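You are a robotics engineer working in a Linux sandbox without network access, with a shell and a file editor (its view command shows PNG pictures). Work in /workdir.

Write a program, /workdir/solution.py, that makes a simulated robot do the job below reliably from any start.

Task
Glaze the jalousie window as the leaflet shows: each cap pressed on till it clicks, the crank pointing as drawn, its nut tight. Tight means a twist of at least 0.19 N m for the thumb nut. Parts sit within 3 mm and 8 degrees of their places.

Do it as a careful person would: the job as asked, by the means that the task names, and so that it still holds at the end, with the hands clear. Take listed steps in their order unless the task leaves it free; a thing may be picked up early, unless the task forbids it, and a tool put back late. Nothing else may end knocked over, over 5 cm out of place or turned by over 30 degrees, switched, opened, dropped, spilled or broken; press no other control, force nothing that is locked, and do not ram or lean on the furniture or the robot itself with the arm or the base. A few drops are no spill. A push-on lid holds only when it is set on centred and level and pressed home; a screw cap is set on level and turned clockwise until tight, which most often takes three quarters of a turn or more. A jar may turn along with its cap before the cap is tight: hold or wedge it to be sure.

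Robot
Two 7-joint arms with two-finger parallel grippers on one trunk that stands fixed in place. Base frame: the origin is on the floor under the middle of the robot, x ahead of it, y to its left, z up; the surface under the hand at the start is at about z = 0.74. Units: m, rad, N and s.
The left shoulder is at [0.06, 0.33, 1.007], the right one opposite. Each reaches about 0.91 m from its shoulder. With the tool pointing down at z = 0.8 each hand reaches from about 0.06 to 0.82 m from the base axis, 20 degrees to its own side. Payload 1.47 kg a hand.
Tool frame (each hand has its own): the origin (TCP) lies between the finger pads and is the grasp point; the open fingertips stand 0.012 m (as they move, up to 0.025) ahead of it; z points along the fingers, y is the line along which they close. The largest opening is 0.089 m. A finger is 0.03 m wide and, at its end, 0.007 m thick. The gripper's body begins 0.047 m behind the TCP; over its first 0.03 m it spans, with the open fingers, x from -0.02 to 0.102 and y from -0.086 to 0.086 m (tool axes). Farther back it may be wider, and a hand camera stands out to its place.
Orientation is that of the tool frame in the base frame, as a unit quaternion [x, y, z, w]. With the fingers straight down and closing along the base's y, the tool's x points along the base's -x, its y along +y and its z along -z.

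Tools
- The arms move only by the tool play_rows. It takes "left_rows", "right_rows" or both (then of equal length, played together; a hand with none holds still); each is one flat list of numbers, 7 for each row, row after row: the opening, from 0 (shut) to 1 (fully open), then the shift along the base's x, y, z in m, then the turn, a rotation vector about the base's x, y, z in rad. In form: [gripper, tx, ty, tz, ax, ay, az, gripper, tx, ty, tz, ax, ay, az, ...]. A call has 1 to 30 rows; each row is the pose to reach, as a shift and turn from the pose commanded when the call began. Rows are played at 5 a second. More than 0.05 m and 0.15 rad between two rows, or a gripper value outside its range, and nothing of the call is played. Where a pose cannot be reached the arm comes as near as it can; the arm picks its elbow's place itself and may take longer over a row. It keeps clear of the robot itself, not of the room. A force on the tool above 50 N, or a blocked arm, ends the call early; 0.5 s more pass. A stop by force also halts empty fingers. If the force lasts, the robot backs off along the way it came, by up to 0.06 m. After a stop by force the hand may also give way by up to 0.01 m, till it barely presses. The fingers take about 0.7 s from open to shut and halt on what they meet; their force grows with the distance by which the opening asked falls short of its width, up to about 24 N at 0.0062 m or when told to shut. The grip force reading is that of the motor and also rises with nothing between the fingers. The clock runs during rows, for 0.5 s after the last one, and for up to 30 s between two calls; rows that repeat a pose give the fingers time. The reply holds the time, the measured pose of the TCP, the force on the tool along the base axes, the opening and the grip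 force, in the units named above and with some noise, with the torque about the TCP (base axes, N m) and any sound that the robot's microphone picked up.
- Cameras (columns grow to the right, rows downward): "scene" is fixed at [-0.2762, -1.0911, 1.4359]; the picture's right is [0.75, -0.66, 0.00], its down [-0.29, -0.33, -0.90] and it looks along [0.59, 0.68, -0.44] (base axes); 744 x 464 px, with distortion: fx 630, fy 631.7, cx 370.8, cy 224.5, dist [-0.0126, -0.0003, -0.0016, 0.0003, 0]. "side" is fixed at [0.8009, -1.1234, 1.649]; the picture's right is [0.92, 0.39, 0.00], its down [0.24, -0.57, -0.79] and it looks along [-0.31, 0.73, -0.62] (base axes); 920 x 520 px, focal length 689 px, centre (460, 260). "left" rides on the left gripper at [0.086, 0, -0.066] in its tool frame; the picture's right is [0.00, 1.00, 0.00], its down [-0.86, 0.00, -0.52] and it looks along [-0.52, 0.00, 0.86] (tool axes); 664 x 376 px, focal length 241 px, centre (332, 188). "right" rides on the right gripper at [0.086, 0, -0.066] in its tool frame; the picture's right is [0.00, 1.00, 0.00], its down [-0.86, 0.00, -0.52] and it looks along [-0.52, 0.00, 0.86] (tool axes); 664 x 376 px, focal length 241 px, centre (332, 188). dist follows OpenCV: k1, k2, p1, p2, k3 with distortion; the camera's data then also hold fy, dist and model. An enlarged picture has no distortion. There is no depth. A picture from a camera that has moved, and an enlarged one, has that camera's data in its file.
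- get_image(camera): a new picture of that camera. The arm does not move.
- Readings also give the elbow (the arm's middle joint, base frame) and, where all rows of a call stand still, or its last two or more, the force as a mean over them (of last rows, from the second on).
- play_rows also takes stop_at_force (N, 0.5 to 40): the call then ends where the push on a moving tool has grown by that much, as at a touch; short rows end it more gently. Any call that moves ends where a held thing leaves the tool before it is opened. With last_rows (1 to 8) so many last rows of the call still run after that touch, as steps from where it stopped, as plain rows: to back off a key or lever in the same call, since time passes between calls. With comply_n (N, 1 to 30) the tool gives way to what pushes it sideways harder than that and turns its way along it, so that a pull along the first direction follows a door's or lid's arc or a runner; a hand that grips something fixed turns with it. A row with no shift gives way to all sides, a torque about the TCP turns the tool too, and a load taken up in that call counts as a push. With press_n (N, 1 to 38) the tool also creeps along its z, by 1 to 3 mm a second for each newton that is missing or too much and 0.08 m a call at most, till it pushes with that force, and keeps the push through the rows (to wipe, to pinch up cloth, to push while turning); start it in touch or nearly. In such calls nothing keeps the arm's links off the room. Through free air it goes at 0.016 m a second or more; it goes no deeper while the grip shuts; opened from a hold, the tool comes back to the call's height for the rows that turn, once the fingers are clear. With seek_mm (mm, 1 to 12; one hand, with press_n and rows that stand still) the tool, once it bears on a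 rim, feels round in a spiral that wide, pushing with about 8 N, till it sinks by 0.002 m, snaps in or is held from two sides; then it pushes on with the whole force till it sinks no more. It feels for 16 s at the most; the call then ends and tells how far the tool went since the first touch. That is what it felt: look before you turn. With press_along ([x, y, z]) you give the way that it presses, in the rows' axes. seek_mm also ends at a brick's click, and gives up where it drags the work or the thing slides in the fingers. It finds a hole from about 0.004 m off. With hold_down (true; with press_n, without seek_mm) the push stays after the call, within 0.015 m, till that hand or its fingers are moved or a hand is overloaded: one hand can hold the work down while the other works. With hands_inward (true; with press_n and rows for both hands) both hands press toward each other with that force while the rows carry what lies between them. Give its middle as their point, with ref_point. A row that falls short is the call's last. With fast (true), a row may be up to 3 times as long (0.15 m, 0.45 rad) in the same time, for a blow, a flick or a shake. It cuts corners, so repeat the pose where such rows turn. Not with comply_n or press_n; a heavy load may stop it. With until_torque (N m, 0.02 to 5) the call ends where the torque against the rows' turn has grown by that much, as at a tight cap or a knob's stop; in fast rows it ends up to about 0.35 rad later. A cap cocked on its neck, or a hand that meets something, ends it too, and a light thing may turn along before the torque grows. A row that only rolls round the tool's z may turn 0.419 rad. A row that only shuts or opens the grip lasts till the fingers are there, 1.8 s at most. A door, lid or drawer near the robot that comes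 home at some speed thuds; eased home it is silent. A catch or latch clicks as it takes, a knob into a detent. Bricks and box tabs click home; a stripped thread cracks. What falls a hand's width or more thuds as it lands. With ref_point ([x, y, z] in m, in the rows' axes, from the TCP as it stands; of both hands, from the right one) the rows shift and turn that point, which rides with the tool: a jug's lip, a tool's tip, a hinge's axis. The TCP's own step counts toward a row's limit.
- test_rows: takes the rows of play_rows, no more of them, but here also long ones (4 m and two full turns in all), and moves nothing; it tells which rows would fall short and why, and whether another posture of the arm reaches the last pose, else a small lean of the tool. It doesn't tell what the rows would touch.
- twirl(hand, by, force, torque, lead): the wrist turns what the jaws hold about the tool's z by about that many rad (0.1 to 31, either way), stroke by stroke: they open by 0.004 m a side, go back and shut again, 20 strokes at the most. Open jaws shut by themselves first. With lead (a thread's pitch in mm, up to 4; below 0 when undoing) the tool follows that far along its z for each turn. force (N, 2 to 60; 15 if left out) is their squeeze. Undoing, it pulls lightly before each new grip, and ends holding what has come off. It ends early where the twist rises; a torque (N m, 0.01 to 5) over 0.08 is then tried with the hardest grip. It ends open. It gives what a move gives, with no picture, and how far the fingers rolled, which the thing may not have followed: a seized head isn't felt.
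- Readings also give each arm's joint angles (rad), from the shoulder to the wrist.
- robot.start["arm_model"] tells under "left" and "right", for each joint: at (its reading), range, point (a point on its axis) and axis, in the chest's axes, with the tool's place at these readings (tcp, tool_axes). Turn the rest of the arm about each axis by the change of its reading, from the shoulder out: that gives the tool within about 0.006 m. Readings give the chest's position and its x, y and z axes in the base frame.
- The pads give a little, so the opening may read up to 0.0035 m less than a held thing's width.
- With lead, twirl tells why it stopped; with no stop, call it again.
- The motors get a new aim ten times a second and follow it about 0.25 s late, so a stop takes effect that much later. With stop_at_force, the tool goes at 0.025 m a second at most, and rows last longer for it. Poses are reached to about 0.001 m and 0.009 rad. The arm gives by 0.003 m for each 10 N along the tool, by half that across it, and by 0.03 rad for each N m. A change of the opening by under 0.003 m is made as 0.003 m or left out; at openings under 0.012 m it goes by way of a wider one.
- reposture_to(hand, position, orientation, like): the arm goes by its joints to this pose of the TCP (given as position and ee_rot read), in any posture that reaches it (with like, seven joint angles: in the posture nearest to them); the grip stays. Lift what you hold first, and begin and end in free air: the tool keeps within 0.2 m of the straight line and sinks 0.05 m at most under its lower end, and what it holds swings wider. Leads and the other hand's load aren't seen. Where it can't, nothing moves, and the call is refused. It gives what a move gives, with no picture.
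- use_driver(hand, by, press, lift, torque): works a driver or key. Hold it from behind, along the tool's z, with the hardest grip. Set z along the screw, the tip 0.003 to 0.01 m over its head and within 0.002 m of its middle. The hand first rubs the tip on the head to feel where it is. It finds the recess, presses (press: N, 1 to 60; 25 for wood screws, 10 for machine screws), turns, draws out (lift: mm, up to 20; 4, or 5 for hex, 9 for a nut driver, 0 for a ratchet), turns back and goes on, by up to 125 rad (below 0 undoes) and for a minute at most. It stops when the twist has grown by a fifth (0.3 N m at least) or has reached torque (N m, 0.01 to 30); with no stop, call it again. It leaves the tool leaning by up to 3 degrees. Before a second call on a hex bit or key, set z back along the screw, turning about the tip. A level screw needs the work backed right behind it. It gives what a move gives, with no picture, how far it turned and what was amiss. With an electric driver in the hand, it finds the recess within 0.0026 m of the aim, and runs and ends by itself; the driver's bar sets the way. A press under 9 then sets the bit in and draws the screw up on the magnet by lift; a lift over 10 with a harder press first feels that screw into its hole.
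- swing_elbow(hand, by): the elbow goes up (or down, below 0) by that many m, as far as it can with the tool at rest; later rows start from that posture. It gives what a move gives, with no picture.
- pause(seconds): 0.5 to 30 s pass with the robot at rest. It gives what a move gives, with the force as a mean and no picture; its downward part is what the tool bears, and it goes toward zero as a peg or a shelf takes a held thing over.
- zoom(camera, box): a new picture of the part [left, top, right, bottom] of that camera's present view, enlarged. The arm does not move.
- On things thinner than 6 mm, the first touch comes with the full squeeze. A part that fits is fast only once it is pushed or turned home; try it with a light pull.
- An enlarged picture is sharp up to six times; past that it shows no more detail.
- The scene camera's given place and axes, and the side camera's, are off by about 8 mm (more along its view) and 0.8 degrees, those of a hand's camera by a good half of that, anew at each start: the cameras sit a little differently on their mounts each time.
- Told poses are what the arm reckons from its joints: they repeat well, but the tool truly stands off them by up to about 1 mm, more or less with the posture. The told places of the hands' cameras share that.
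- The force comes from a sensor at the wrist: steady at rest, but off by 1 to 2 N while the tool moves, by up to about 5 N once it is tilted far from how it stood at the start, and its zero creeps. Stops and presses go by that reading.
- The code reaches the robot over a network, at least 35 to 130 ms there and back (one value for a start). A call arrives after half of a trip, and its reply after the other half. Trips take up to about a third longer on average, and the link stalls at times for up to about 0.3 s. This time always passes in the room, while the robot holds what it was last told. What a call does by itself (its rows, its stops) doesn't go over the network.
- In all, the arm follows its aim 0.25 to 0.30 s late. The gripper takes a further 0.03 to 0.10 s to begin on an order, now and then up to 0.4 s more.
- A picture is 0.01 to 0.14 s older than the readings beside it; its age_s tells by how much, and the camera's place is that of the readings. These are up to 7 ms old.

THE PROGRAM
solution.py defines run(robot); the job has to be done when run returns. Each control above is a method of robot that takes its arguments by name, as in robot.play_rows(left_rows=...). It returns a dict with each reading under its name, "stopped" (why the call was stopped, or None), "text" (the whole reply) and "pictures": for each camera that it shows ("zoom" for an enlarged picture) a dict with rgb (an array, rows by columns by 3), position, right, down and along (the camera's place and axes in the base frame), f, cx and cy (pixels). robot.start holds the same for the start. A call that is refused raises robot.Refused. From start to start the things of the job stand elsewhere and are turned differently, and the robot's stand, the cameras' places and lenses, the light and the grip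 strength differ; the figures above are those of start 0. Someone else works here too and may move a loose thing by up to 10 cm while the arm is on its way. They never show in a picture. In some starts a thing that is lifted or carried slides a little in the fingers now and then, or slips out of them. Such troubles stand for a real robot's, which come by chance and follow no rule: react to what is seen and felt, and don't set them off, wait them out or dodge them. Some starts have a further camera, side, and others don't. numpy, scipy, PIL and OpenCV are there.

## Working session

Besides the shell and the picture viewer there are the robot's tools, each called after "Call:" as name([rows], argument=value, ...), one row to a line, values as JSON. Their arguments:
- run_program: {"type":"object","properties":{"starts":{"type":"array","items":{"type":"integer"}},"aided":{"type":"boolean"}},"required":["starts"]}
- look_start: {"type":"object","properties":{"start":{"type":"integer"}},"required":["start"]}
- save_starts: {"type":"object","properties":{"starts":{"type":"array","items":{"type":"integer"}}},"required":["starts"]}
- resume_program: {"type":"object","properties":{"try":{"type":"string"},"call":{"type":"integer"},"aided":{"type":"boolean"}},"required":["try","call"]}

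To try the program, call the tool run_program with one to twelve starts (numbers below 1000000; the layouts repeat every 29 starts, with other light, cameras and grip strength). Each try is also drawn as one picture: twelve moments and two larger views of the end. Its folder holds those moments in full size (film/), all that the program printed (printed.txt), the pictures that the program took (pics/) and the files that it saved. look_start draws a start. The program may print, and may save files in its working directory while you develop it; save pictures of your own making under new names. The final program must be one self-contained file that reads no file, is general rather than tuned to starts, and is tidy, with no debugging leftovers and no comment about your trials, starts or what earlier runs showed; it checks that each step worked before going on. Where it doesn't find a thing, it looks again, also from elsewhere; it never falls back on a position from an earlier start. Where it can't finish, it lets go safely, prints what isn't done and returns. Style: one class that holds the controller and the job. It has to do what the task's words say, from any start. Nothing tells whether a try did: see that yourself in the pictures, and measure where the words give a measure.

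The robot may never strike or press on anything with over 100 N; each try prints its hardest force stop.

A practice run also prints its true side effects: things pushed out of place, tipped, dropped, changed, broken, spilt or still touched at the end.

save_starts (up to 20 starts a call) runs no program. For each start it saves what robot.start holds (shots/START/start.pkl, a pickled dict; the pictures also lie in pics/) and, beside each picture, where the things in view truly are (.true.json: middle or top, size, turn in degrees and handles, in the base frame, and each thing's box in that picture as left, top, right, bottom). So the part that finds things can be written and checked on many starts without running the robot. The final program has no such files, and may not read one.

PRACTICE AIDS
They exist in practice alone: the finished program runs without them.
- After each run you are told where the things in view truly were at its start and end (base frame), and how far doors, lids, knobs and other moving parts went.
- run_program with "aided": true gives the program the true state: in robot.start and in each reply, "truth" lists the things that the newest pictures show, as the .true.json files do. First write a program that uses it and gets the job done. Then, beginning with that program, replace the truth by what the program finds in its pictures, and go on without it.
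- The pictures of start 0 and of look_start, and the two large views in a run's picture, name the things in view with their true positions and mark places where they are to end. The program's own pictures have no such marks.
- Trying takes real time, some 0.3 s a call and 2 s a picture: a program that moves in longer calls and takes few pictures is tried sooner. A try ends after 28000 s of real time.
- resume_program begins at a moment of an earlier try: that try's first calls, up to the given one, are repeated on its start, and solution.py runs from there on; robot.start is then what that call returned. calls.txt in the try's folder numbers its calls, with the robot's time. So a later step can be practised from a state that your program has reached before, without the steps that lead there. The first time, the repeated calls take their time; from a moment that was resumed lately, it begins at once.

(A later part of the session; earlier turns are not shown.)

```bash
cd /workdir; cat src/c_fit.py src/d_find.py
```

```text
# ---------------------------------------------------------------- pictures and edge fits

def make_view(picture, mount_error, opening=None):
    """A picture with its camera; mount_error is the calibrated correction of the camera's place."""
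    told = pose(picture["position"],
                Rotation.from_matrix(np.c_[picture["right"], picture["down"], picture["along"]]).as_matrix())
    rgb = np.asarray(picture["rgb"])
    tool = told @ inverse(CAMERA_MOUNT)
    return Record(rgb=rgb, smooth=cv2.GaussianBlur(np.sqrt(255.0 * rgb.astype(np.float32)), (0, 0), 0.8),
                  told=told, camera=told @ twist(mount_error), tool=tool, f=picture["f"],
                  centre=np.array([picture["cx"], picture["cy"]]) - 0.5, opening=opening,
                  screens=[] if opening is None else moved(tool, finger_solids(opening, 0.003)))


def project(view, points, camera=None):
    local = apply(inverse(view.camera if camera is None else camera), points)
    return local[..., :2] / np.maximum(local[..., 2:], 1e-3) * view.f + view.centre


def on_level(view, pixels, z):
    """Where the rays through these pixels meet the level z."""
    slopes = (np.asarray(pixels, float) - view.centre) / view.f
    rays = np.concatenate([slopes, np.ones_like(slopes[..., :1])], -1) @ view.camera[:3, :3].T
    return view.camera[:3, 3] + rays * (z - view.camera[2, 3]) / np.minimum(rays[..., 2:], -1e-3)


def in_picture(view, pixels, margin=4):
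    return ((pixels > margin) & (pixels < np.array(view.rgb.shape[1::-1]) - 1 - margin)).all(-1)


def visible(view, shape, place, screens=()):
    """The indices of the edge samples that show in the picture."""
    eye = apply(inverse(place), view.camera[:3, 3])
    sight = unit(eye - shape.points)
    left, right = (sight * shape.left).sum(1), (sight * shape.right).sum(1)
    seen = (left * right < 0) | (shape.crease & (np.minimum(left, right) > 0))
    index = np.flatnonzero(seen & in_picture(view, project(view, apply(place, shape.points))))
    index = index[~blocked(shape.points[index], eye, shape.solids)]
    return index[~blocked(apply(place, shape.points[index]), view.camera[:3, 3], [*view.screens, *screens])]


def edge_probe(view, shape, place, reach, screens=()):
    """Scans across each visible edge, reach metres to both sides, and keeps the contrast along the scan."""
    index = visible(view, shape, place, screens)
    if len(index) < 3:
        return None
    points = apply(place, shape.points[index])
    pixels = project(view, points)
    along = unit(project(view, points + 1e-4 * shape.tangents[index] @ place[:3, :3].T) - pixels)
    across = np.c_[-along[:, 1], along[:, 0]]
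    scale = view.f / apply(inverse(view.camera), points)[:, 2]
    half = int(2 * np.clip(reach * np.median(scale), 2.5, 60)) + 2
    steps = np.arange(-half, half + 1) / 2
    colours = 0
    for side in (-2, -1, 0, 1, 2):
        at = (pixels[:, None] + across[:, None] * steps[:, None] + side * along[:, None]).astype(np.float32)
        colours = colours + cv2.remap(view.smooth, at[..., 0], at[..., 1], cv2.INTER_LINEAR,
                                      borderMode=cv2.BORDER_REPLICATE) / 5
    contrast = np.linalg.norm(colours[:, 2:] - colours[:, :-2], axis=2)
    before, here, after = contrast[:, :-2], contrast[:, 1:-1], contrast[:, 2:]
    floor = max(1.5, 2.5 * np.percentile(contrast, 25))
    strength = np.where((here >= before) & (here > after), np.clip(here - floor, 0, None), 0)
    offsets = steps[2:-2] + 0.25 * np.clip((after - before) / np.maximum(2 * here - before - after, 1e-6), -1, 1)
    best = np.argsort(-strength, axis=1)[:, :6]
    strength = np.take_along_axis(strength, best, 1)
    return Record(view=view, index=index, points=shape.points[index], pixels=pixels, across=across, scale=scale,
                  offsets=np.take_along_axis(offsets, best, 1), strength=strength / (strength + 4))


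def edge_shift(probe, place, camera=None):
    """How many pixels each sample lies across its edge from where it was probed."""
    return ((project(probe.view, apply(place, probe.points), camera) - probe.pixels) * probe.across).sum(1)


def solve(shifts_at, probes, values, sigmas, reach, tries=None):
    """Robust Gauss-Newton fit of values, which sigmas tie to zero, to the probed edges; starts at the best of tries."""
    offsets, strength, scale = (np.concatenate([getattr(p, name) for p in probes]) for name in ("offsets", "strength", "scale"))
    values, sigmas = np.array(values, float), np.maximum(sigmas, 1e-6)
    base = np.concatenate(shifts_at(values))
    slopes = np.array([np.concatenate(shifts_at(values + 1e-5 * e)) - base for e in np.eye(len(values))]).T / 1e-5

    def match(step, tolerance):
        spread = np.maximum(tolerance * scale, 0.6)
        miss = (base + slopes @ step)[:, None] - offsets
        merit = strength / (1 + (miss / spread[:, None]) ** 2) ** 2
        return miss[np.arange(len(miss)), merit.argmax(1)], spread, merit.max(1)

    step = np.zeros(len(values))
    if tries is not None:
        reach /= 2
        step = max(tries, key=lambda t: match(t, reach / 3)[2].sum())
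    for tolerance in np.repeat([reach / 3, reach / 5], 4):
        miss, spread, merit = match(step, tolerance)
        weight = 0.2 * merit / spread ** 2
        normal = slopes.T @ (slopes * weight[:, None]) + np.diag(sigmas ** -2)
        step = step - np.linalg.solve(normal, slopes.T @ (weight * miss) + (values + step) / sigmas ** 2)
    return values + step, merit.mean()


def grid(sigmas, count):
    """Tries that span the given ranges in count steps each."""
    return np.array(list(product(*[np.linspace(-s, s, count) if s else [0.0] for s in sigmas])))


def fit(views, shape, place, sigmas, reaches, screens=(), tries=None, pivot=None):
    """Shifts and turns place about pivot till the shape's edges lie on those in the pictures.

    Returns the place, its merit (0 to 1) and the number of edge samples in sight.
    """
    pivot = place if pivot is None else pivot
    rest, values = inverse(pivot) @ place, np.zeros(6)
    for reach in reaches:
        probes = [p for p in (edge_probe(v, shape, pivot @ twist(values) @ rest, reach, screens) for v in views) if p]
        if not probes:
            return Record(place=place, merit=0.0, seen=0)
        values, merit = solve(lambda x: [edge_shift(p, pivot @ twist(x) @ rest) for p in probes],
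                              probes, values, sigmas, reach, tries)
        tries = None
    return Record(place=pivot @ twist(values) @ rest, merit=merit, seen=sum(len(p.points) for p in probes))


def calibrate(finger_views, frame_views=(), frame=np.eye(4), mount_error=None):
    """The error of a camera's mount and the frame's place, from pictures of its own fingers and of the frame."""
    views, values = [*finger_views, *frame_views], np.zeros(12 + 6 * len(frame_views))
    sigmas = [0.005, 0.005, 0.008, 0.01, 0.01, 0.01, 0.005, 0.005, 0.0008, 0, 0, 0.02,
              *[0.0005, 0.0005, 0.0005, 0.001, 0.001, 0.001] * len(frame_views)]
    reaches, tries = (0.008, 0.003, 0.002, 0.001), grid([0.007, 0.007, 0.016] + [0] * 9, 13)
    if mount_error is not None:
        values[:6], reaches, tries = mount_error, (0.003, 0.002, 0.0012, 0.001), None

    def arranged(x):
        """For each picture, the place of what it shows and that of the camera."""
        return ([(v.tool, v.told @ twist(x[:6])) for v in finger_views]
                + [(frame @ twist(x[6:12]), v.told @ twist(x[:6]) @ twist(slack))
                   for v, slack in zip(frame_views, x[12:].reshape(-1, 6))])

    for view in finger_views:
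        view.screens = moved(view.tool, link_solids(view.opening))
    shapes = [(finger_model(v.opening), 1) for v in finger_views] + [(FRAME, 2.5)] * len(frame_views)
    for reach in reaches:
        probes = []
        for view, (shape, factor), (place, view.camera) in zip(views, shapes, arranged(values)):
            probes.append(edge_probe(view, shape, place, factor * reach))
        values, merit = solve(lambda x: [edge_shift(p, *a) for p, a in zip(probes, arranged(x)) if p],
                              [p for p in probes if p], values, sigmas, reach, tries)
        tries = None
    return Record(mount_error=values[:6], frame=frame @ twist(values[6:12]), merit=merit)


# ---------------------------------------------------------------- finding things

CELL = 0.002
CHART = np.mgrid[0.1:1.15:CELL, -0.9:0.9:CELL].transpose(1, 2, 0)


def chart(view, image, z):
    """The image as seen from straight above, for things at the level z; zero outside the picture."""
    pixels = project(view, np.dstack([CHART, np.full(CHART.shape[:2], z)])).astype(np.float32)
    return cv2.remap(image.astype(np.float32), pixels[..., 0], pixels[..., 1], cv2.INTER_LINEAR)


def outline(view, solids, grow=0):
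    """The pixels that the solids cover."""
    mask = np.zeros(view.rgb.shape[:2], np.uint8)
    for s in solids:
        corners = np.clip(project(view, corners_of([s])), -2e4, 2e4)
        cv2.fillConvexPoly(mask, cv2.convexHull(np.round(corners).astype(np.int32)), 1)
    return cv2.dilate(mask, np.ones((2 * grow + 1, 2 * grow + 1), np.uint8)) > 0


def yellowness(view):
    """1 on the table, in light or shade; 0 on grey, black and white things; about 2 on brass."""
    blue = cv2.GaussianBlur(np.log((view.rgb[..., 2] + 3.0) / (view.rgb[..., 0] + 3.0)), (0, 0), 0.7)
    bare = (blue < -0.5) & (view.rgb[..., 0] > 90)
    return blue / (np.median(blue[bare]) if bare.any() else -1.0)


def greyness(view, glare=False):
    """From 0 to 1; with glare, what is bright enough to be washed-out brass does not count as grey."""
    return np.clip((0.85 - yellowness(view)) / 0.4, 0, 1) * (view.rgb[..., 0] < 222 if glare else 1)


def contrast_template(inside, around):
    return inside / inside.sum() - around / around.sum()


def search(plan, template, radius, yaws, z, allowed=True):
    """The flat pose and the score of the template's best match on a chart."""
    x, y = np.mgrid[-int(radius / CELL):int(radius / CELL) + 1, -int(radius / CELL):int(radius / CELL) + 1] * CELL
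    best = Record(merit=-np.inf)
    for yaw in yaws:
        kernel = template(x * np.cos(yaw) + y * np.sin(yaw), y * np.cos(yaw) - x * np.sin(yaw))
        scores = cv2.filter2D(plan, -1, kernel.astype(np.float32), borderType=cv2.BORDER_CONSTANT) * allowed
        if scores.max() > best.merit:
            best = Record(place=flat(*CHART[np.unravel_index(scores.argmax(), scores.shape)], z, yaw), merit=scores.max())
    return best


def zone(origin, xs, ys):
    """The chart's cells within these ranges of origin's axes."""
    x, y = ((CHART - origin[:2, 3]) @ origin[:2, :2]).transpose(2, 0, 1)
    return (x > xs[0]) & (x < xs[1]) & (y > ys[0]) & (y < ys[1])


def find_frame(views, table):
    """The frame's place, roughly: a grey ring on the table."""
    def ring(x, y):
        off = np.maximum(abs(x) - 0.124, abs(y) - 0.211)
        return contrast_template(abs(off) < 0.008, abs(abs(off) - 0.022) < 0.008)

    plan = sum(chart(v, greyness(v) * (v.rgb.max(2) > 50), table + 0.0443) for v in views) / len(views)
    return search(plan, ring, 0.3, np.arange(-20, 21, 2) * DEG, table)


def find_leaflet(view, frame):
    """The middle of the leaflet's foot: the near edge of a white board behind the frame."""
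    def foot(x, y):
        board = (x > 0) & (x < 0.016)
        return (contrast_template(board & (abs(y) < 0.21), (x < 0) & (x > -0.016) & (abs(y) < 0.21))
                + contrast_template(board & (abs(abs(y) - 0.19) < 0.02), board & (abs(abs(y) - 0.23) < 0.02))) / 2

    white = greyness(view) * (view.rgb.max(2) > 90) * ~outline(view, moved(frame, FRAME_BULK), 2)
    return search(chart(view, white, frame[2, 3]), foot, 0.26, yaw_of(frame) + np.arange(-20, 21, 1.5) * DEG, frame[2, 3],
                  zone(frame, (0.15, 0.45), (-0.25, 0.25)))


def slat_row(offsets, z=0.0):
    """Slats side by side, sampled so densely that their short ends count nearly as much as their long edges."""
    return model([s for y in offsets for s in moved(shift(0, y, z), SHAPES["slat"].solids)], 0.0004, most=20)


def find_holder(view, frame, offsets):
    """The holder's place, from the slats that stand at these offsets in it."""
    def tops(x, y):
        off = np.min([abs(y - offset) for offset in offsets], 0)
        edges = (off < 0.0045) & (abs(x) < 0.11)
        return contrast_template(edges, (abs(x) < 0.14) & (off < 0.012) & ~edges)

    bulk = moved(frame, FRAME_BULK)
    slope = np.linalg.norm(np.concatenate([cv2.Sobel(view.smooth, -1, *axis) for axis in ((1, 0), (0, 1))], 2), axis=2) / 8
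    slope = slope / (slope + 8) * ~outline(view, [*bulk, *view.screens], 2)
    rough = search(chart(view, slope, frame[2, 3] + SLAT_REST + SLAT_HEIGHT), tops, 0.17, np.arange(-70, 70, 2.5) * DEG,
                   frame[2, 3], zone(frame, (-0.2, 0.3), (0.2, 0.65)) & table_top(view, frame[2, 3])).place
    row = slat_row(offsets, SLAT_REST)
    fits = [fit([view], row, rough @ shift(x, y), [0.01, 0.005, 0.0005, 0, 0, 0.03], (0.008, 0.004, 0.002),
                [*bulk, *moved(rough @ shift(x, y), [HOLDER])], grid([0.006, 0.004, 0, 0, 0, 0.025], 5))
            for x, y in product((-0.012, 0, 0.012), (-0.04, 0, 0.04))]
    for found in fits:
        found.colours = [slat_colour(view, found.place @ shift(0, y, SLAT_REST)) for y in offsets]
    return max(fits, key=lambda found: found.merit - found.colours.count(None))


def slat_colour(view, place):
    """Green or frosted, by the slat's top face; None if the table shows there."""
    pixels = project(view, apply(place, [(x, 0, SLAT_HEIGHT) for x in np.linspace(-0.09, 0.09, 19)]))
    u, v = np.round(pixels[in_picture(view, pixels)]).astype(int).T
    if len(u) < 5:
        return None
    red, green, _ = np.median(view.rgb[v, u], 0)
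    return "green" if green > 1.1 * red else "frosted" if np.median(greyness(view)[v, u]) > 0.5 else None


def table_top(view, table):
    """The chart's cells that lie on the table as far as this picture shows it."""
    bare = chart(view, (greyness(view) == 0) & (view.rgb[..., 0] > 110), table) > 0.5
    count, labels, stats, _ = cv2.connectedComponentsWithStats(cv2.erode(bare.astype(np.uint8), np.ones((9, 9))))
    top = np.zeros(bare.shape, np.uint8)
    wide = np.isin(labels, 1 + np.flatnonzero(stats[1:, cv2.CC_STAT_AREA] > 2500))
    if wide.any():
        cv2.fillConvexPoly(top, cv2.convexHull(cv2.findNonZero(wide.astype(np.uint8))), 1)
    return top > 0


def spot_parts(view, table, hidden):
    """Rough places of small parts on the table, outside the hidden pixels: a list of (kind, flat poses to try)."""
    def disc(plan, radius):
        n = int(radius / CELL)
        kernel = (np.hypot(*np.mgrid[-n:n + 1, -n:n + 1]) <= radius / CELL).astype(np.float32)
        return cv2.filter2D(plan, -1, kernel / kernel.sum())

    clear = chart(view, ~hidden, table + 0.013) * table_top(view, table + 0.013)
    grey = chart(view, greyness(view), table + 0.013) * clear
    light = chart(view, np.log(view.rgb[..., 0] + 10.0), table + 0.013)
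    spots = []
    count, labels = cv2.connectedComponents((disc(grey, 0.0045) > 0.6).astype(np.uint8))
    for label in range(1, count):
        cells = CHART[labels == label]
        middle = cells.mean(0)
        axis = np.linalg.eigh((cells - middle).T @ (cells - middle))[1][:, 1]
        if 0.05 < np.ptp(cells @ axis) < 0.14:
            hubs = [flat(*middle + way * (((cells - middle) @ way).min() + 0.011), table, np.arctan2(way[1], way[0]))
                    for way in (axis, -axis)]
            spots.append(("crank", [hub @ shift(*off) for hub in hubs
                                    for off in ((0, 0), (0, -0.01), (0, 0.01), (-0.013, 0), (0.013, 0))]))
    ring = (abs(np.hypot(*np.mgrid[-4:5, -4:5]) - 3.6) < 0.6).astype(np.uint8)
    holes = (cv2.erode(light, ring) - disc(light, 0.002)) * (disc(clear, 0.005) > 0.95)
    holes *= disc(chart(view, greyness(view, glare=True), table + 0.013) * clear, 0.012) < 0.3
    brass = disc(chart(view, yellowness(view) > 1.4, table + 0.013) * clear, 0.009)
    for kind, scores, most in (("nut", holes / 0.15, 2), ("nut", brass / 0.35, 2), ("cap", disc(grey, 0.0125) / 0.45, 14)):
        for _ in range(most):
            cell = np.unravel_index(scores.argmax(), scores.shape)
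            if scores[cell] < 1:
                break
            spots.append((kind, [flat(*CHART[cell], table, 0)]))
            scores = scores * (np.linalg.norm(CHART - CHART[cell], axis=2) > 0.02)
    return spots


def fit_lying(view, kind, place, screens):
    """Fits a part that lies on the table, from a rough place."""
    spin = 0.15 if kind == "crank" else 0.3
    return fit([view], SHAPES[kind], place, [0.01, 0.01, 0.0004, 0, 0, spin], (0.008, 0.003, 0.002, 0.0012), screens,
               grid([0.0064, 0.0064, 0, 0, 0, 0.6 * spin], 7), pose(apply(place, 0.007 * UP)))


def share_in_sight(view, kind, found):
    return found.seen / max(1, len(visible(Record(**{**vars(view), "screens": []}), SHAPES[kind], found.place)))


def underside_shows(view, kind, place, screens):
    """1 if the cap's mouth or the nut's boss shows where place has it, -1 if it should but does not, else 0."""
    probe = kind in UNDERSIDES and edge_probe(view, UNDERSIDES[kind], place, 0.001, screens)
    if not probe or unit(place[:3, 3] - view.camera[:3, 3]) @ place[:3, 2] < 0.2:
        return 0
    return 1 if np.percentile(probe.strength[:, 0], 25) > 0.45 else -1


def support(view, kind, place, screens):
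    """Like a fit's merit, but lenient toward bevels, so that it falls only by the edges that are missing."""
    probe = edge_probe(view, SHAPES[kind], place, 0.003, screens)
    if probe is None:
        return 0.0
    return (probe.strength / (1 + (probe.offsets / np.maximum(0.0008 * probe.scale[:, None], 0.6)) ** 2) ** 2).max(1).mean()


def fit_lies(view, kind, spots, screens):
    """Fits of the part at these flat poses in all its lies, the likeliest first."""
    fits = [Record(lie=index, **vars(fit_lying(view, kind, spot @ flat(0, 0, 0, yaw) @ rest.place, screens)))
            for (index, rest), spot in product(enumerate(LIES[kind]), spots) for yaw in rest.yaws]
    if kind == "crank":
        grey = greyness(view) * ~outline(view, [*screens, *view.screens])
        return sorted(fits, key=lambda f: -support(view, kind, f.place, screens)
                      * grey[outline(view, moved(f.place, SHAPES[kind].solids))].sum() ** 2)
    enough = max(1, *(found.seen for found in fits)) / 2
    return sorted(fits, key=lambda f: 0.06 * (lean_of(f.place) > 1) - support(view, kind, f.place, screens) * min(1, f.seen / enough))


def recognise(view, kind, spots, screens):
    """The part that lies at one of these flat poses, any way up; None if the picture shows no such part there."""
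    fits = fit_lies(view, kind, spots, screens)
    if kind != "crank":
        fits = fit_lies(view, kind, [flat(*apply(fits[0].place, 0.007 * UP)[:2], spots[0][2, 3], 0)], screens)
    best, reverse = fits[0], next(found for found in fits if found.place[:3, 2] @ fits[0].place[:3, 2] < -0.5)
    if kind == "cap" or lean_of(best.place) < 1:
        best = max(best, reverse, key=lambda found: underside_shows(view, kind, found.place, screens))
    pixels = outline(view, moved(best.place, SHAPES[kind].solids)) & ~outline(view, [*screens, *view.screens])
    if best.merit < (0.27 if kind == "cap" else 0.21) or share_in_sight(view, kind, best) < 0.6 or not pixels.any():
        return None
    if greyness(view, glare=True)[pixels].mean() < 0.3 if kind == "nut" else greyness(view)[pixels].mean() > 0.3:
        return Record(kind=kind, place=best.place, lie=best.lie)
```

```bash
cd /workdir; cat src/d_plan.py; sed -n 268,348p src/f_job.py
```

```text
# ---------------------------------------------------------------- room for the hand, and grasps

MARGINS = (0.0012, 0.0025, 0.005, 0.012)
RIGHTING_GAIN = 5


@lru_cache(maxsize=None)
def hand_points(millimetres):
    """Points all over the hand at this opening, in the tool frame."""
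    points = []
    for s in [*finger_solids(millimetres / 1000), *HAND_BODY]:
        front = max(s.top[:, 2].max(), s.bottom[:, 2].max())
        spacing = 0.004 if front > 0 else 0.006 if front > -0.04 else 0.011 if front > -0.17 else 0.02
        corners = np.array([s.bottom, s.top])[:, (0, 1, 3, 2)].reshape(2, 2, 2, 3)
        steps = [np.linspace(0, 1, 2 + int(np.linalg.norm(np.diff(corners, axis=a), axis=3).max() / spacing)) for a in range(3)]
        solid = np.einsum("ai,bj,ck,ijkd->abcd", *[np.c_[1 - t, t] for t in steps], corners)
        skin = np.ones(solid.shape[:3], bool)
        skin[1:-1, 1:-1, 1:-1] = False
        points.append(solid[skin])
    return np.vstack(points)


def relief_cells(points):
    return np.clip(np.round((points[:, :2] + (0.1, 1.0)) * 1000), 0, (1399, 1999)).astype(np.int32)


def make_relief(solids, table):
    """Height maps (millimetres) of the solids on the table, grown by each of the margins."""
    maps = np.full((len(MARGINS), 1400, 2000), int(1000 * table), np.int16)
    for corners in sorted((corners_of([s]) for s in solids), key=lambda c: c[:, 2].max()):
        hull = cv2.convexHull(relief_cells(corners)[:, ::-1].copy())
        for heights, margin in zip(maps, MARGINS):
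            top = int(1000 * (corners[:, 2].max() + margin))
            cv2.fillConvexPoly(heights, hull, top)
            cv2.polylines(heights, [hull], True, top, int(2000 * margin))
    return maps


def room(relief, points):
    """How many of the margins the points keep from all that is under them: 0 where they would touch."""
    rows, columns = relief_cells(points).T
    return int((relief[:, rows, columns] <= 1000 * points[:, 2]).all(1).sum())


def hand_room(relief, tool, opening):
    points = hand_points(round(1000 * opening))
    return room(relief, apply(tool, points[::29])) and room(relief, apply(tool, points))


def grasp(spot, heading, pitch, slide, floor, width, cost=0.0, skew=0.0, across=None):
    """Fingers round the spot that far along a part, their lowest corner at floor; skew turns the part as they shut."""
    axes = upright(0, pitch)
    tips = np.array([slide + 0.013 * pitch, 0, floor + 0.015 * abs(np.sin(pitch))])
    local = pose(tips - tip_of(width) * axes[:, 2], axes)
    return Record(tool=flat(spot, 0, 0, heading + skew) @ local, held=inverse(flat(spot, 0, 0, heading) @ local),
                  pitch=pitch, slide=slide, floor=floor, skew=skew, width=width, across=across or width, cost=cost)


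def leans(kind):
    """Pitches, slides and floors for the fingers, each with its cost; the high floor is for parts between slats."""
    slides, best = (0, -0.004, 0.004, -0.008, 0.008), 0 if kind == "nut" else 20 * DEG
    return ([(pitch, slide, 0.0035, 3 * abs(pitch - best) + (slide / 0.006) ** 2 + 2 * (pitch > 45 * DEG))
             for pitch, slide in product(np.arange(-20, 51, 10) * DEG, slides)]
            + [(pitch, slide, 0.0095, 5 + (slide / 0.006) ** 2) for pitch, slide in product((-3 * DEG, 0), slides)])


def upright_grasps(kind):
    for pitch, slide, floor, cost in leans(kind):
        if kind == "cap":
            for face, skew in product(range(4), np.array([0, -12, 12, -22, 22, -38, 38]) * DEG):
                width, other = (0.02, 0.023) if face % 2 == 0 else (0.023, 0.02)
                yield grasp(0, face * 90 * DEG, pitch, slide, floor, width, cost + 0.6 * (face % 2) + 10 * abs(skew),
                            skew, width * np.cos(skew) + other * abs(np.sin(skew)))
        elif kind == "nut":
            yield from (grasp(0, h * 15 * DEG, pitch, slide, floor, 0.025, cost) for h in range(24))
        elif floor < 0.005:
            yield from (grasp(0.062, h * 30 * DEG, pitch, slide, 0.015, 0.015, cost + 4) for h in range(12))
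            for x, heading, skew in product((0, 0.012, 0.024, 0.036), (0, np.pi), np.array([0, -10, 10]) * DEG):
                width = 0.024 - 0.13 * max(0, x - 0.012)
                if slide == 0:
                    yield grasp(x, heading, pitch, 0, 0.0025, width, cost + 60 * x + 5 * abs(skew), skew, width + 0.04 * abs(skew))


def fallen_grasps(kind, rest):
    """Grasps by which a fallen part is only moved."""
    size = np.ptp(apply(rest, corners_of(SHAPES[kind].solids)), axis=0)
    for (pitch, slide, floor, cost), face, skew in product(leans(kind), range(4), np.array([0, -15, 15, -35, 35]) * DEG):
        width, other = size[1::-1] if face % 2 == 0 else size[:2]
        if kind != "crank":
            yield grasp(0, face * 90 * DEG, pitch, slide, floor, width, cost + 3 + 5 * abs(skew),
                        skew, width * np.cos(skew) + other * abs(np.sin(skew)))
        elif face % 2 == 0 and not skew and not slide:
            width, across = (0.012, 0.012) if lean_of(rest) > 1 else (0.022, 0.026)
            yield grasp(0.012, face * 90 * DEG, pitch, 0, floor, width, cost + 3, across=across)


def turning_grasps(kind, rest):
    """Grasps on a fallen part, each with an angle by which the hand can roll it about its length before letting go."""
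    if kind == "crank" and lean_of(rest) < 1:
        for heading, pitch, angle in product((0, np.pi), np.array([0, 15, 30]) * DEG, (-42 * DEG, 42 * DEG)):
            yield grasp(0.012, heading, pitch, 0, 0.0025, 0.022, 1 + pitch, across=0.026), angle
        return
    handle = apply(rest, (0.062, 0, 0.027) if kind == "crank" else (0, 0, 0.009))
    handle[2] = max(handle[2], 0.007)
    width = 0.015 if kind == "crank" else np.ptp(apply(rest, SHAPES[kind].points)[:, 0])
    for sense, (pitch, last) in product((-1, 1), np.array([(55, -25), (48, -22), (-25, 55), (-14, 56)]) * DEG):
        g = grasp(0, sense * 90 * DEG, pitch, 0, 0, width, 1 + 0.5 * (pitch < 0) + 5 * (80 * DEG - abs(last - pitch)))
        from_corner = min(0.015, (handle[2] - 0.002 - 0.004 * np.cos(pitch)) / abs(np.sin(pitch)))
        g.tool[:3, 3] = handle - g.tool[:3, :3] @ (np.sign(pitch) * (from_corner - 0.015), 0, tip_of(width) - 0.004)
        if kind != "crank" or pitch > 0:
            yield g, sense * (last - pitch)


def righting_grasps(kind, rest):
    """The turning grasps that bring a fallen part toward upright, with the lie in which it then comes to rest."""
    for g, angle in turning_grasps(kind, rest):
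        rolled, quarter = pose(axes=turn(x=angle)), turn(x=np.sign(angle) * 90 * DEG) @ rest[:3, :3]
        if quarter[2, 2] > rest[2, 2] + 0.5:
            lowest = min(apply(rolled @ rest, SHAPES[kind].points)[:, 2].min(),
                         apply(rolled @ g.tool, hand_points(round(1000 * g.across) + 8))[:, 2].min() - 0.002)
            g.held, g.cost = inverse(raised(rolled @ g.tool, -lowest)), g.cost - RIGHTING_GAIN
            g.lie, g.rest = max(((index, flat(0, 0, 0, yaw) @ other.place) for (index, other), yaw
                                 in product(enumerate(LIES[kind]), (0, np.pi))),
                                key=lambda lie: (lie[1][:3, :3] * quarter).sum(0) @ (0.01, 0, 1))
            yield g


@lru_cache(maxsize=None)
def grasps(kind, index):
    """All ways to take a small part that has this lie, best first, each with the lie in which it sets the part down."""
    rest = LIES[kind][index].place
    found = [Record(**vars(g), lie=index, rest=rest) for g in (fallen_grasps(kind, rest) if index else upright_grasps(kind))]
    found += righting_grasps(kind, rest) if index else []
    for g in found:
        g.tool = inverse(rest) @ g.tool
    return sorted(found, key=lambda g: g.cost)


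@lru_cache(maxsize=None)
def fingertip_holds(kind, index):
    """The ways to set the shut fingertips just over a part's top, best first."""
    rest, spot = LIES[kind][index].place, 0.01 * (kind == "crank") * (1 if index else 2.4)
    top = apply(rest, corners_of(SHAPES[kind].solids[:1]))[:, 2].max()
    holds = []
    for pitch, roll, off in product(np.array([0, -20, 20, 40]) * DEG, np.array([0, -18, 18]) * DEG, grid([0.005, 0.005, 0], 3)):
        axes = turn(x=roll) @ upright(0, pitch)
        tips = np.array(rectangle((-0.0135, 0.0135), (-0.006, 0.006), tip_of(0))) @ axes.T
        lowest = tips[tips[:, 2] < tips[:, 2].min() + 1e-4].mean(0)
        local = pose(off * (1 if pitch else 2.4, 1, 1) + (top + 0.003) * UP - lowest, axes)
        holds += [Record(tool=inverse(rest) @ flat(spot, 0, 0, heading * DEG) @ local,
                         off=rest[:3, :3].T @ turn(z=heading * DEG) @ off,
                         cost=abs(pitch) + 3 * abs(roll) + 100 * np.linalg.norm(off)) for heading in range(0, 360, 15)]
    return sorted(holds, key=lambda g: g.cost)
    def take_slat(self, colour, seat):
        """Lifts a slat of this colour out of the holder with the left hand, gripped so that it can go on to seat."""
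        slat = next(s for s in self.racked if s.colour == colour)
        for pitch in np.arange(20, 46, 5) * DEG:
            g = grasp(0, 0, pitch, 0, SLAT_HEIGHT - 0.041, 0.006)
            if all(self.stretch("left", raised(p, 0.14) @ g.tool) < ARM_STRETCH - 0.005 for p in (slat.place, seat)):
                break
        self.grip["left"] = 0.021 / WIDEST
        self.travel("left", raised(slat.place, 0.11) @ g.tool)
        view = self.look("left")
        found = max((fit([view], slat_row([0]), slat.place @ shift(x), [0.004, 0.004, 0.0005, 0.01, 0.002, 0.02],
                         (0.006, 0.003, 0.0015), self.solids(slat), grid([0.005, 0.004, 0, 0, 0, 0.02], 5),
                         slat.place @ shift(z=SLAT_HEIGHT)) for x in (0, -0.011, 0.011)),
                    key=lambda f: f.merit - 4 * distance(f.place, slat.place))
        if found.merit < 0.22 or distance(found.place, slat.place) > 0.018 or slat_colour(view, found.place) != colour:
            raise Trouble(f"the {colour} slat is no longer where it stood")
        place = flat(*apply(found.place, (0, 0, SLAT_HEIGHT))[:2], slat.place[2, 3], yaw_of(found.place))
        self.settle("left", raised(place, 0.05) @ g.tool)
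        if self.feel("left", place @ g.tool, 5):
            raise Trouble("the fingers touched something on the way down to a slat")
        self.set_grip("left", 0)
        if not 0.002 < self.opening("left") < 0.009:
            self.set_grip("left", 0.021)
            raise Trouble("the fingers did not shut on the slat")
        self.forget(slat)
        self.load["left"] = Record(kind="slat", held=g.held, width=0.006, origin=self.tool("left"), offset=slat.offset,
                                   troubles=0)
        self.move("left", raised(self.tool("left"), 0.05), step=0.015)

    def slat_from_side(self, place, sags=(0, -0.012, 0.012, 0.024, 0.036)):
        """Where the right camera, from the side, sees a slat that is about one of the sags under place.

        The result is relative to the frame; None if no slat shows there.
        """
        view = self.look("right", apply(place, list(product((-0.135, 0.135), (0,), (-0.04, 0.11)))))
        view.screens += moved(self.tool("left"), [*finger_solids(self.opening("left"), 0.003), *HAND_BODY])
        frame = self.sight_frame([view], place)
        place = frame @ inverse(self.frame) @ place
        found = max((fit([view], SHAPES["slat"], guess, [0.006, 0.001, 0.008, 0.005, 0.08, 0.005], (0.016, 0.005, 0.002),
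                         moved(frame, FRAME_BULK), grid([0.008, 0, 0.008, 0, 0.1, 0], 9), guess @ shift(z=0.08))
                     for guess in (raised(place, -sag) for sag in sags)), key=lambda f: f.merit - 3 * distance(f.place, place))
        return inverse(frame) @ found.place if found.merit > 0.2 else None

    def locate_slat(self, frame):
        """Measures how the slat hangs in the fingers; frame is where the left hand finds the frame."""
        slat = self.load["left"]
        seen = self.slat_from_side(self.frame @ inverse(frame) @ self.tool("left") @ slat.held)
        if seen is None:
            raise Trouble("the slat does not sit in the fingers as it should")
        known = inverse(frame) @ self.tool("left") @ slat.held
        known[:3, :3] = known[:3, :3] @ turn(y=rotation_between(known, seen)[1])
        known[(0, 2), 3] = seen[(0, 2), 3]
        slat.held = inverse(self.tool("left")) @ frame @ known

    def feel_in(self, slot):
        """Lines the slat up over its slot by both cameras, and lowers it down the clips' channels till it stands."""
        slat, over, mouth = self.load["left"], shift(0, SLOTS[slot], CLIP_TOP), CLIP_TOP - SLAT_SEAT
        self.travel("left", self.frame @ raised(over, 0.045) @ inverse(slat.held))
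        frame = self.sight_frame([self.look("left")], self.frame @ over)
        for height in (0.014, 0.006):
            self.locate_slat(frame)
            if self.feel("left", frame @ raised(over, height) @ inverse(slat.held), 6, 0.005):
                raise Trouble("the slat has met the clips before it was lined up")
        self.settle("left", frame @ raised(over, 0.006) @ inverse(slat.held))
        seat = frame @ shift(0, SLOTS[slot], SLAT_SEAT)
        if self.lower("left", seat, mouth - 0.012, 5, 0.002) > mouth - 0.009:
            raise Trouble("the slat does not go into the clips")
        self.lower("left", seat, 0.008, 10, 0.005)
        for force in (5, 10, 15):
            self.lower("left", seat, -0.006, force, 0.0015)
            self.locate_slat(frame)
            if self.height("left", seat) < 0.004:
                return
        raise Trouble("the slat does not go down its slot")

    def fit_slat(self, slot):
        """Takes a slat to its slot and puts it in, with the right camera watching from the side."""
        seat = self.frame @ shift(0, SLOTS[slot], SLAT_SEAT)
        axes = turn(x=40 * DEG) @ upright(0, CAMERA_SLANT)
        if not self.carries_slat("left"):
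            self.clear_frame()
```

```bash
cd /workdir; cat src/e_ctrl.py
```

```text
# ---------------------------------------------------------------- the controller and the job

class Trouble(Exception):
    """A step went wrong in a way that the step itself cannot mend."""


class Slip(Trouble):
    """A part has left the fingers."""


class OutOfReach(Trouble):
    """The arm has stopped short of a pose, without having met anything."""


class Glazier:
    def __init__(self, robot):
        self.robot = robot
        self.reading = robot.start
        self.grip = {hand: 1.0 for hand in SIDE}
        self.mount_error = {hand: np.zeros(6) for hand in SIDE}
        chest = np.array(robot.start["chest position"])
        self.shoulder = {hand: chest + robot.start["arm_model"][hand]["point"][1] for hand in SIDE}
        self.table = TABLE
        self.frame = self.leaflet = self.holder = None
        self.loose = []         # the small parts that lie on the table
        self.racked = []        # the slats that stand in the holder
        self.fitted = []        # all that is on the window
        self.obstacles = []     # solids round things that were felt but not seen
        self.shunned = []       # tool poses at which a grasp has failed
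        self.last_seen = []     # points near which parts that are being looked for were last known to be
        self.troubles = 0       # how often a step has gone wrong
        self.clicks = 0         # how many clicks the microphone has picked up
        self.load = {}          # for each hand that holds a part: that part, with its place in the tool frame

    # ------------------------------------------------------------ readings and moves

    def tool(self, hand):
        return pose(self.reading[hand + "_position"], Rotation.from_quat(self.reading[hand + "_ee_rot"]).as_matrix())

    def opening(self, hand):
        return self.reading[hand + "_grip_width"]

    def holds(self, hand):
        return self.opening(hand) > max(0.002, self.load[hand].width - 0.008)

    def carries_slat(self, hand):
        return hand in self.load and self.load[hand].kind == "slat"

    def wrist_roll(self, hand, tool):
        """Roughly what the last joint reads at this pose."""
        away = tool[:3, 3] - 0.2 * tool[:3, 2] - self.shoulder[hand]
        return wrap(SIDE[hand] * (lean_and_spin(tool[:3, :3])[1] - np.arctan2(away[1], away[0])) - np.pi)

    def wrist(self, hand, tool):
        """The shortest way from the shoulder to the wrist at this pose."""
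        along = tool[:3, 2]
        away = tool[:3, 3] - 0.247 * along - self.shoulder[hand]
        return away - 0.076 * unit(away - (away @ along) * along)

    def stretch(self, hand, tool):
        return np.linalg.norm(self.wrist(hand, tool))

    def wrist_bend(self, hand, tool):
        """How far the tool points below the line of the forearm, with the elbow up."""
        wrist = self.wrist(hand, tool)
        span, level = np.linalg.norm(wrist), unit(wrist[:2])
        corner = np.arccos(np.clip((span ** 2 + FOREARM ** 2 - UPPER_ARM ** 2) / (2 * span * FOREARM), -1, 1))
        return np.arctan2(-tool[2, 2], tool[:2, 2] @ level) - np.arctan2(-wrist[2], wrist[:2] @ level) - corner - FOREARM_KINK

    def reaches(self, hand, tool):
        """Whether the hand gets to this pose, coming down from the height at which it travels, with its wrist bent."""
        above = raised(tool, max(0, self.table + TRAVEL_HEIGHT - tool[2, 3]))
        return (max(self.stretch(hand, tool), self.stretch(hand, above)) < ARM_STRETCH
                and abs(self.wrist_roll(hand, tool)) < 2.6 and self.wrist_bend(hand, raised(tool, 0.02)) > 0.22)

    def within_reach(self, hand, tool):
        """This pose, drawn toward the shoulder as far as the arm needs."""
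        while self.stretch(hand, tool) > ARM_STRETCH - 0.02:
            tool = shift(*0.01 * unit(self.shoulder[hand] - tool[:3, 3])[:2]) @ tool
        return tool

    def rows_to(self, hand, goals, step=0.045, swing=0.14):
        """The poses, one a row, that lead through goals without winding the wrist past its stop."""
        here, poses = self.tool(hand), []
        joint = self.reading[hand + "_joint angles"][6]
        roll = joint + wrap(self.wrist_roll(hand, here) - joint)
        for goal in goals:
            (lean0, spin0), (lean1, spin1) = lean_and_spin(here[:3, :3]), lean_and_spin(goal[:3, :3])
            spin = wrap(spin1 - spin0)
            goal_roll = roll + wrap(self.wrist_roll(hand, goal) - roll)
            if abs(spin) > 0.3 or abs(goal_roll) > 2.9:
                goal_roll = self.wrist_roll(hand, goal)
                spin += 2 * np.pi * np.round((SIDE[hand] * (goal_roll - roll) - spin) / (2 * np.pi))
            way = goal[:3, 3] - here[:3, 3]
            count = 1 + int(max(np.linalg.norm(way) / step, (abs(spin) + np.linalg.norm(lean1 - lean0)) / swing))
            for part in np.arange(1, count + 1) / count:
                poses.append(pose(here[:3, 3] + part * way, turn(*lean0 + part * (lean1 - lean0))
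                                  @ turn(z=spin0 + part * spin) @ FINGERS_DOWN))
            here, roll = goal, goal_roll
        return poses

    def rows(self, hand, poses):
        """The argument of play_rows for these poses, from where the tool stands."""
        here, turned, rows = self.tool(hand), np.zeros(3), []
        for p in poses:
            short = rotation_between(here, p)
            turned = min((short, short - 2 * np.pi * unit(short)), key=lambda t: np.linalg.norm(t - turned))
            rows.append([self.grip[hand], *(p[:3, 3] - here[:3, 3]), *turned])
        return {hand + "_rows": np.ravel(rows).tolist()}

    def play(self, hand, poses, **options):
        """Plays poses as rows; returns why the call stopped, or None."""
        return self.heed(hand, self.robot.play_rows(**self.rows(hand, poses), **options))

    def heed(self, hand, reading):
        """Takes in the reply to a move."""
        self.reading = reading
        self.clicks += any(line.startswith("heard") and "snap" in line for line in self.reading["text"].splitlines())
        if hand in self.load and ("left the tool" in (self.reading["stopped"] or "") or not self.holds(hand)):
            self.last_seen.append(self.tool(hand)[:3, 3])
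            raise Slip(f"the {self.load.pop(hand).kind} slipped from the fingers")
        return self.reading["stopped"]

    def move(self, hand, *goals, step=0.045, brisk=False):
        """Moves through goals in free air."""
        poses = self.rows_to(hand, goals, *((0.055, 0.25) if brisk else (step,)))
        while poses:
            count = 1
            while count < min(30, len(poses)) and np.linalg.norm(rotation_between(self.tool(hand), poses[count])) < 2.9:
                count += 1
            if self.play(hand, poses[:count], fast=brisk):
                raise Trouble(f"the {hand} hand did not get through: {self.reading['stopped']}")
            if distance(self.tool(hand), poses[count - 1]) > 0.012:
                raise OutOfReach(f"the {hand} hand does not reach where it should")
            poses = poses[count:]

    def settle(self, hand, goal):
        """Moves to a nearby goal and takes up what the arm leaves of the way."""
        for _ in range(3):
            self.move(hand, goal, step=0.025)
            if distance(self.tool(hand), goal) < 0.0007 and np.linalg.norm(rotation_between(self.tool(hand), goal)) < 0.006:
                break

    def feel(self, hand, goal, force, step=0.004, **options):
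        """Moves straight toward goal till the push has grown by force; returns whether it has."""
        poses = self.rows_to(hand, [goal], max(step, distance(self.tool(hand), goal) / 29))
        return bool(self.play(hand, poses, stop_at_force=force, **options))

    def set_grip(self, hand, opening):
        self.grip[hand] = float(np.clip(opening / WIDEST, 0, 1))
        self.play(hand, [self.tool(hand)])

    def travel_level(self, hand):
        return self.table + TRAVEL_HEIGHT + 0.08 * self.carries_slat(hand)

    def route(self, hand, goal):
        """The corners of a way up, across over everything on the table, and down to goal."""
        here, relief = self.tool(hand), self.relief()
        for level in self.travel_level(hand) + np.arange(5) * 0.04:
            up, over = (raised(p, max(0, level - p[2, 3])) for p in (here, goal))
            across = self.rows_to(hand, [up, over])[len(self.rows_to(hand, [up])):-1]
            if all(hand_room(relief, p, self.grip[hand] * WIDEST) == len(MARGINS) for p in across):
                break
        return ([up, up] if up[2, 3] > here[2, 3] + 0.01 else []) + ([over, over, goal] if over[2, 3] > goal[2, 3] else [goal])

    def unwind(self, hand):
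        """Brings the arm back to its plain posture, by way of a pose at which the upper arm stands upright."""
        y, z, axes = SIDE[hand] * 0.42, self.table + 0.35, upright(0, 20 * DEG)
        try:
            self.move(hand, *self.route(hand, pose((0.61, y, z), axes)), brisk=not self.carries_slat(hand))
        except OutOfReach:
            if self.tool(hand)[2, 3] < self.travel_level(hand) - 0.005:
                raise
        for x in (0.48, 0.53, 0.57):
            with suppress(self.robot.Refused):
                self.heed(hand, self.robot.reposture_to(hand=hand, position=[x, y, float(z)], like=PLAIN_POSTURE,
                                                        orientation=Rotation.from_matrix(axes).as_quat().tolist()))
                return

    def travel(self, hand, goal):
        """Goes to goal over everything on the table, first unwinding the arm if a joint would meet its stop."""
        trial = self.robot.test_rows(**self.rows(hand, self.rows_to(hand, self.route(hand, goal), 0.1, 0.4)[:30]))
        if "every row is in reach" not in trial["text"] or abs(np.take(self.reading[hand + "_joint angles"], (0, 2))).max() > 2.4:
            self.unwind(hand)
        self.move(hand, *self.route(hand, goal), brisk=not self.carries_slat(hand))

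    def make_way(self, hand):
        """Takes the hand back to its own side."""
        rest = pose((0.36, SIDE[hand] * 0.52, self.table + 0.33), upright(0, 20 * DEG))
        if distance(self.tool(hand), rest) > 0.05:
            self.travel(hand, rest)

    # ------------------------------------------------------------ cameras

    def look(self, hand, points=None):
        """A picture of the hand's camera, enlarged round points if they are given."""
        size = np.array([664, 376])
        box = [0, 0, *size]
        if points is not None:
            camera = self.tool(hand) @ CAMERA_MOUNT @ twist(self.mount_error[hand])
            pixels = project(Record(camera=camera, f=241.4, centre=size / 2), points)
            half = size / 2 * np.clip((np.ptp(pixels, axis=0) / size).max(), 1 / 6, 1)
            middle = np.clip((pixels.max(0) + pixels.min(0)) / 2, half, size - half)
            box = [*(middle - half), *(middle + half)]
        if box[2] - box[0] > 640:
            picture = self.robot.get_image(camera=hand)["pictures"][hand]
        else:
            picture = self.robot.zoom(camera=hand, box=[round(float(b), 1) for b in box])["pictures"]["zoom"]
        return make_view(picture, self.mount_error[hand], self.opening(hand))

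    def look_at(self, hand, kind, place, around=0.012):
        corners = apply(place, SHAPES[kind].points)
        return self.look(hand, np.vstack([corners + offset for offset in grid([around, around, 0], 2)]))

    def overhead(self, hand, point, height):
        """The pose at which the camera looks straight down on this point of the table, or the nearest in reach."""
        axes = upright(0, CAMERA_SLANT)
        return self.within_reach(hand, pose((*point[:2], self.table + height) - axes @ CAMERA_MOUNT[:3, 3], axes))

    def look_down(self, hand, point, height):
        """A picture from above this point of the table, or from as near as the arm gets, with the fingers wide open."""
        with suppress(OutOfReach):
            self.travel(hand, self.overhead(hand, point, height))
        if self.grip[hand] < 1:
            self.set_grip(hand, WIDEST)
        return self.look(hand)

    # ------------------------------------------------------------ what stands where

    def solids(self, without=None):
        """All that is known to stand on the table."""
        solids = self.obstacles + ([] if self.frame is None else moved(self.frame, FRAME_BULK))
        solids += [] if self.leaflet is None else moved(self.leaflet, LEAFLET)
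        solids += [] if self.holder is None else moved(self.holder, [HOLDER])
        for part in self.loose + self.racked + self.fitted:
            solids += [] if part is without else moved(part.place, SHAPES[part.kind].solids)
        return solids

    def relief(self, without=None):
        return make_relief(self.solids(without), self.table)

    def calibrate_camera(self, hand):
        """Finds the camera's mount from pictures of the fingers, wide open and nearly shut."""
        views = []
        for opening, sides in ((0.035, [(-1, 1)]), (WIDEST, [(-1,), (1,)])):
            self.set_grip(hand, opening)
            self.reading = self.robot.pause(seconds=0.5)
            for side in sides:
                corners = [(x, s * (opening / 2 + y), tip_of(opening) + z)
                           for s, x, y, z in product(side, (-0.02, 0.02), (-0.004, 0.024), (0.004, -0.055))]
                views.append(self.look(hand, apply(self.tool(hand), corners)))
        result = calibrate(views)
        if result.merit < 0.25:
            raise Trouble(f"the {hand} camera does not show its fingers well")
        self.mount_error[hand] = result.mount_error
        return views

    def find_window(self):
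        """Calibrates both cameras and finds the frame and the leaflet."""
        fingers, wide = {}, {}
        for hand, y in (("left", 0.45), ("right", -0.05)):
            self.look_down(hand, (0.55, y), 0.47)
            fingers[hand], wide[hand] = self.calibrate_camera(hand), self.look(hand)
        frame = find_frame(list(wide.values()), self.table).place
        for hand, x, y in (("left", 0.02, 0.24), ("right", 0.06, -0.1)):
            view = self.look_down(hand, apply(frame, (x, y, 0)), 0.42)
            found = fit([view], FRAME, frame, [0.01, 0.01, 0.005, 0, 0, 0.03], (0.014, 0.006, 0.003),
                        tries=grid([0.008, 0.008, 0.006, 0, 0, 0.025], 5))
            if found.merit < 0.18:
                raise Trouble("the window frame is not in sight")
            frame = flat(*found.place[:2, 3], self.table, yaw_of(found.place))
            result = calibrate(fingers[hand], [wide[hand], view], frame, self.mount_error[hand])
            self.mount_error[hand], frame = result.mount_error, result.frame
            if hand == "left":
                self.make_way(hand)
        self.frame, self.table = frame, frame[2, 3]
        leaflet = find_leaflet(view, frame)
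        self.leaflet = leaflet.place if leaflet.merit > 0.5 else frame @ shift(0.2)

    def find_slats(self):
        """Finds the holder and the slats that still stand in it."""
        offsets = [y for y in HOLDER_SLOTS if y not in [part.offset for part in self.fitted if part.kind == "slat"]]
        guess = self.frame @ shift(0.04, 0.38) if self.holder is None else self.holder
        for height in (0.46, 0.40, 0.43, 0.37):
            view = self.look_down("left", apply(guess, (0.02, 0, 0)), height)
            holder = find_holder(view, self.frame, offsets)
            centred, guess = distance(holder.place, guess) < 0.05, holder.place
            if centred and holder.merit > 0.3 and sorted(map(str, holder.colours)) == sorted(SLAT_COLOURS[-len(offsets):]):
                self.holder = holder.place
                self.racked = [Record(kind="slat", place=holder.place @ shift(0, offset, SLAT_REST), offset=offset, colour=colour)
                               for offset, colour in zip(offsets, holder.colours)]
                return
        raise Trouble("the slats are not in sight")

    def sight_frame(self, views, near):
        """The frame's place as these pictures show it, true above all round the pose near."""
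        others = [s for part in self.racked + self.fitted for s in moved(part.place, SHAPES[part.kind].solids)]
        for hand, part in self.load.items():
            others += moved(self.tool(hand) @ part.held, SHAPES[part.kind].solids)
        frame = fit(views, FRAME, self.frame, [0.003, 0.003, 0.002, 0.004, 0.004, 0.004], (0.006, 0.003, 0.0015), others,
                    grid([0.003, 0.003, 0.002, 0, 0, 0], 5), near)
        return frame.place if frame.merit > 0.15 and frame.seen > 80 else self.frame

    def scan(self, hand, point, height=0.4):
        """Looks down on this point and adds the small parts that show there and are not known yet."""
        self.make_way(OTHER[hand])
        view = self.look_down(hand, point, height)
        correction = self.frame @ inverse(self.sight_frame([view], self.frame))
        view.camera = correction @ view.camera
        for kind, spots in spot_parts(view, self.table, outline(view, [*self.solids(), *view.screens], 1)):
            screens = self.solids()
            u, v = np.round(project(view, apply(spots[0], (0, 0, 0.013)))).astype(int)
            if self.count(kind) < WANTED[kind] and not outline(view, screens, 1)[v, u]:
                close = self.look_at(hand, kind, spots[0], 0.02)
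                close.camera = correction @ close.camera
                self.loose += filter(None, [recognise(close, kind, spots, screens)])

    def count(self, kind):
        return sum(part.kind == kind for part in [*self.loose, *self.racked, *self.fitted, *self.load.values()])

    def survey(self):
        """Looks over the table till all the small parts are found; after each trouble, from slightly other places."""
        aside = 0.035 * min(1, self.troubles) * turn(z=2.4 * self.troubles)[0]
        points = list(apply(self.frame, [(x, y, 0) for x, y in VIEWPOINTS]))
        for point in points[:2] + self.last_seen[::-1] + points[2:]:
            if all(self.count(kind) == number for kind, number in WANTED.items()):
                break
            if not any(np.linalg.norm(part.place[:2, 3] - point[:2]) < 0.003 for part in self.loose):
                self.scan("left" if point[1] > self.frame[1, 3] + 0.1 else "right", point + aside)
        self.last_seen = []
```

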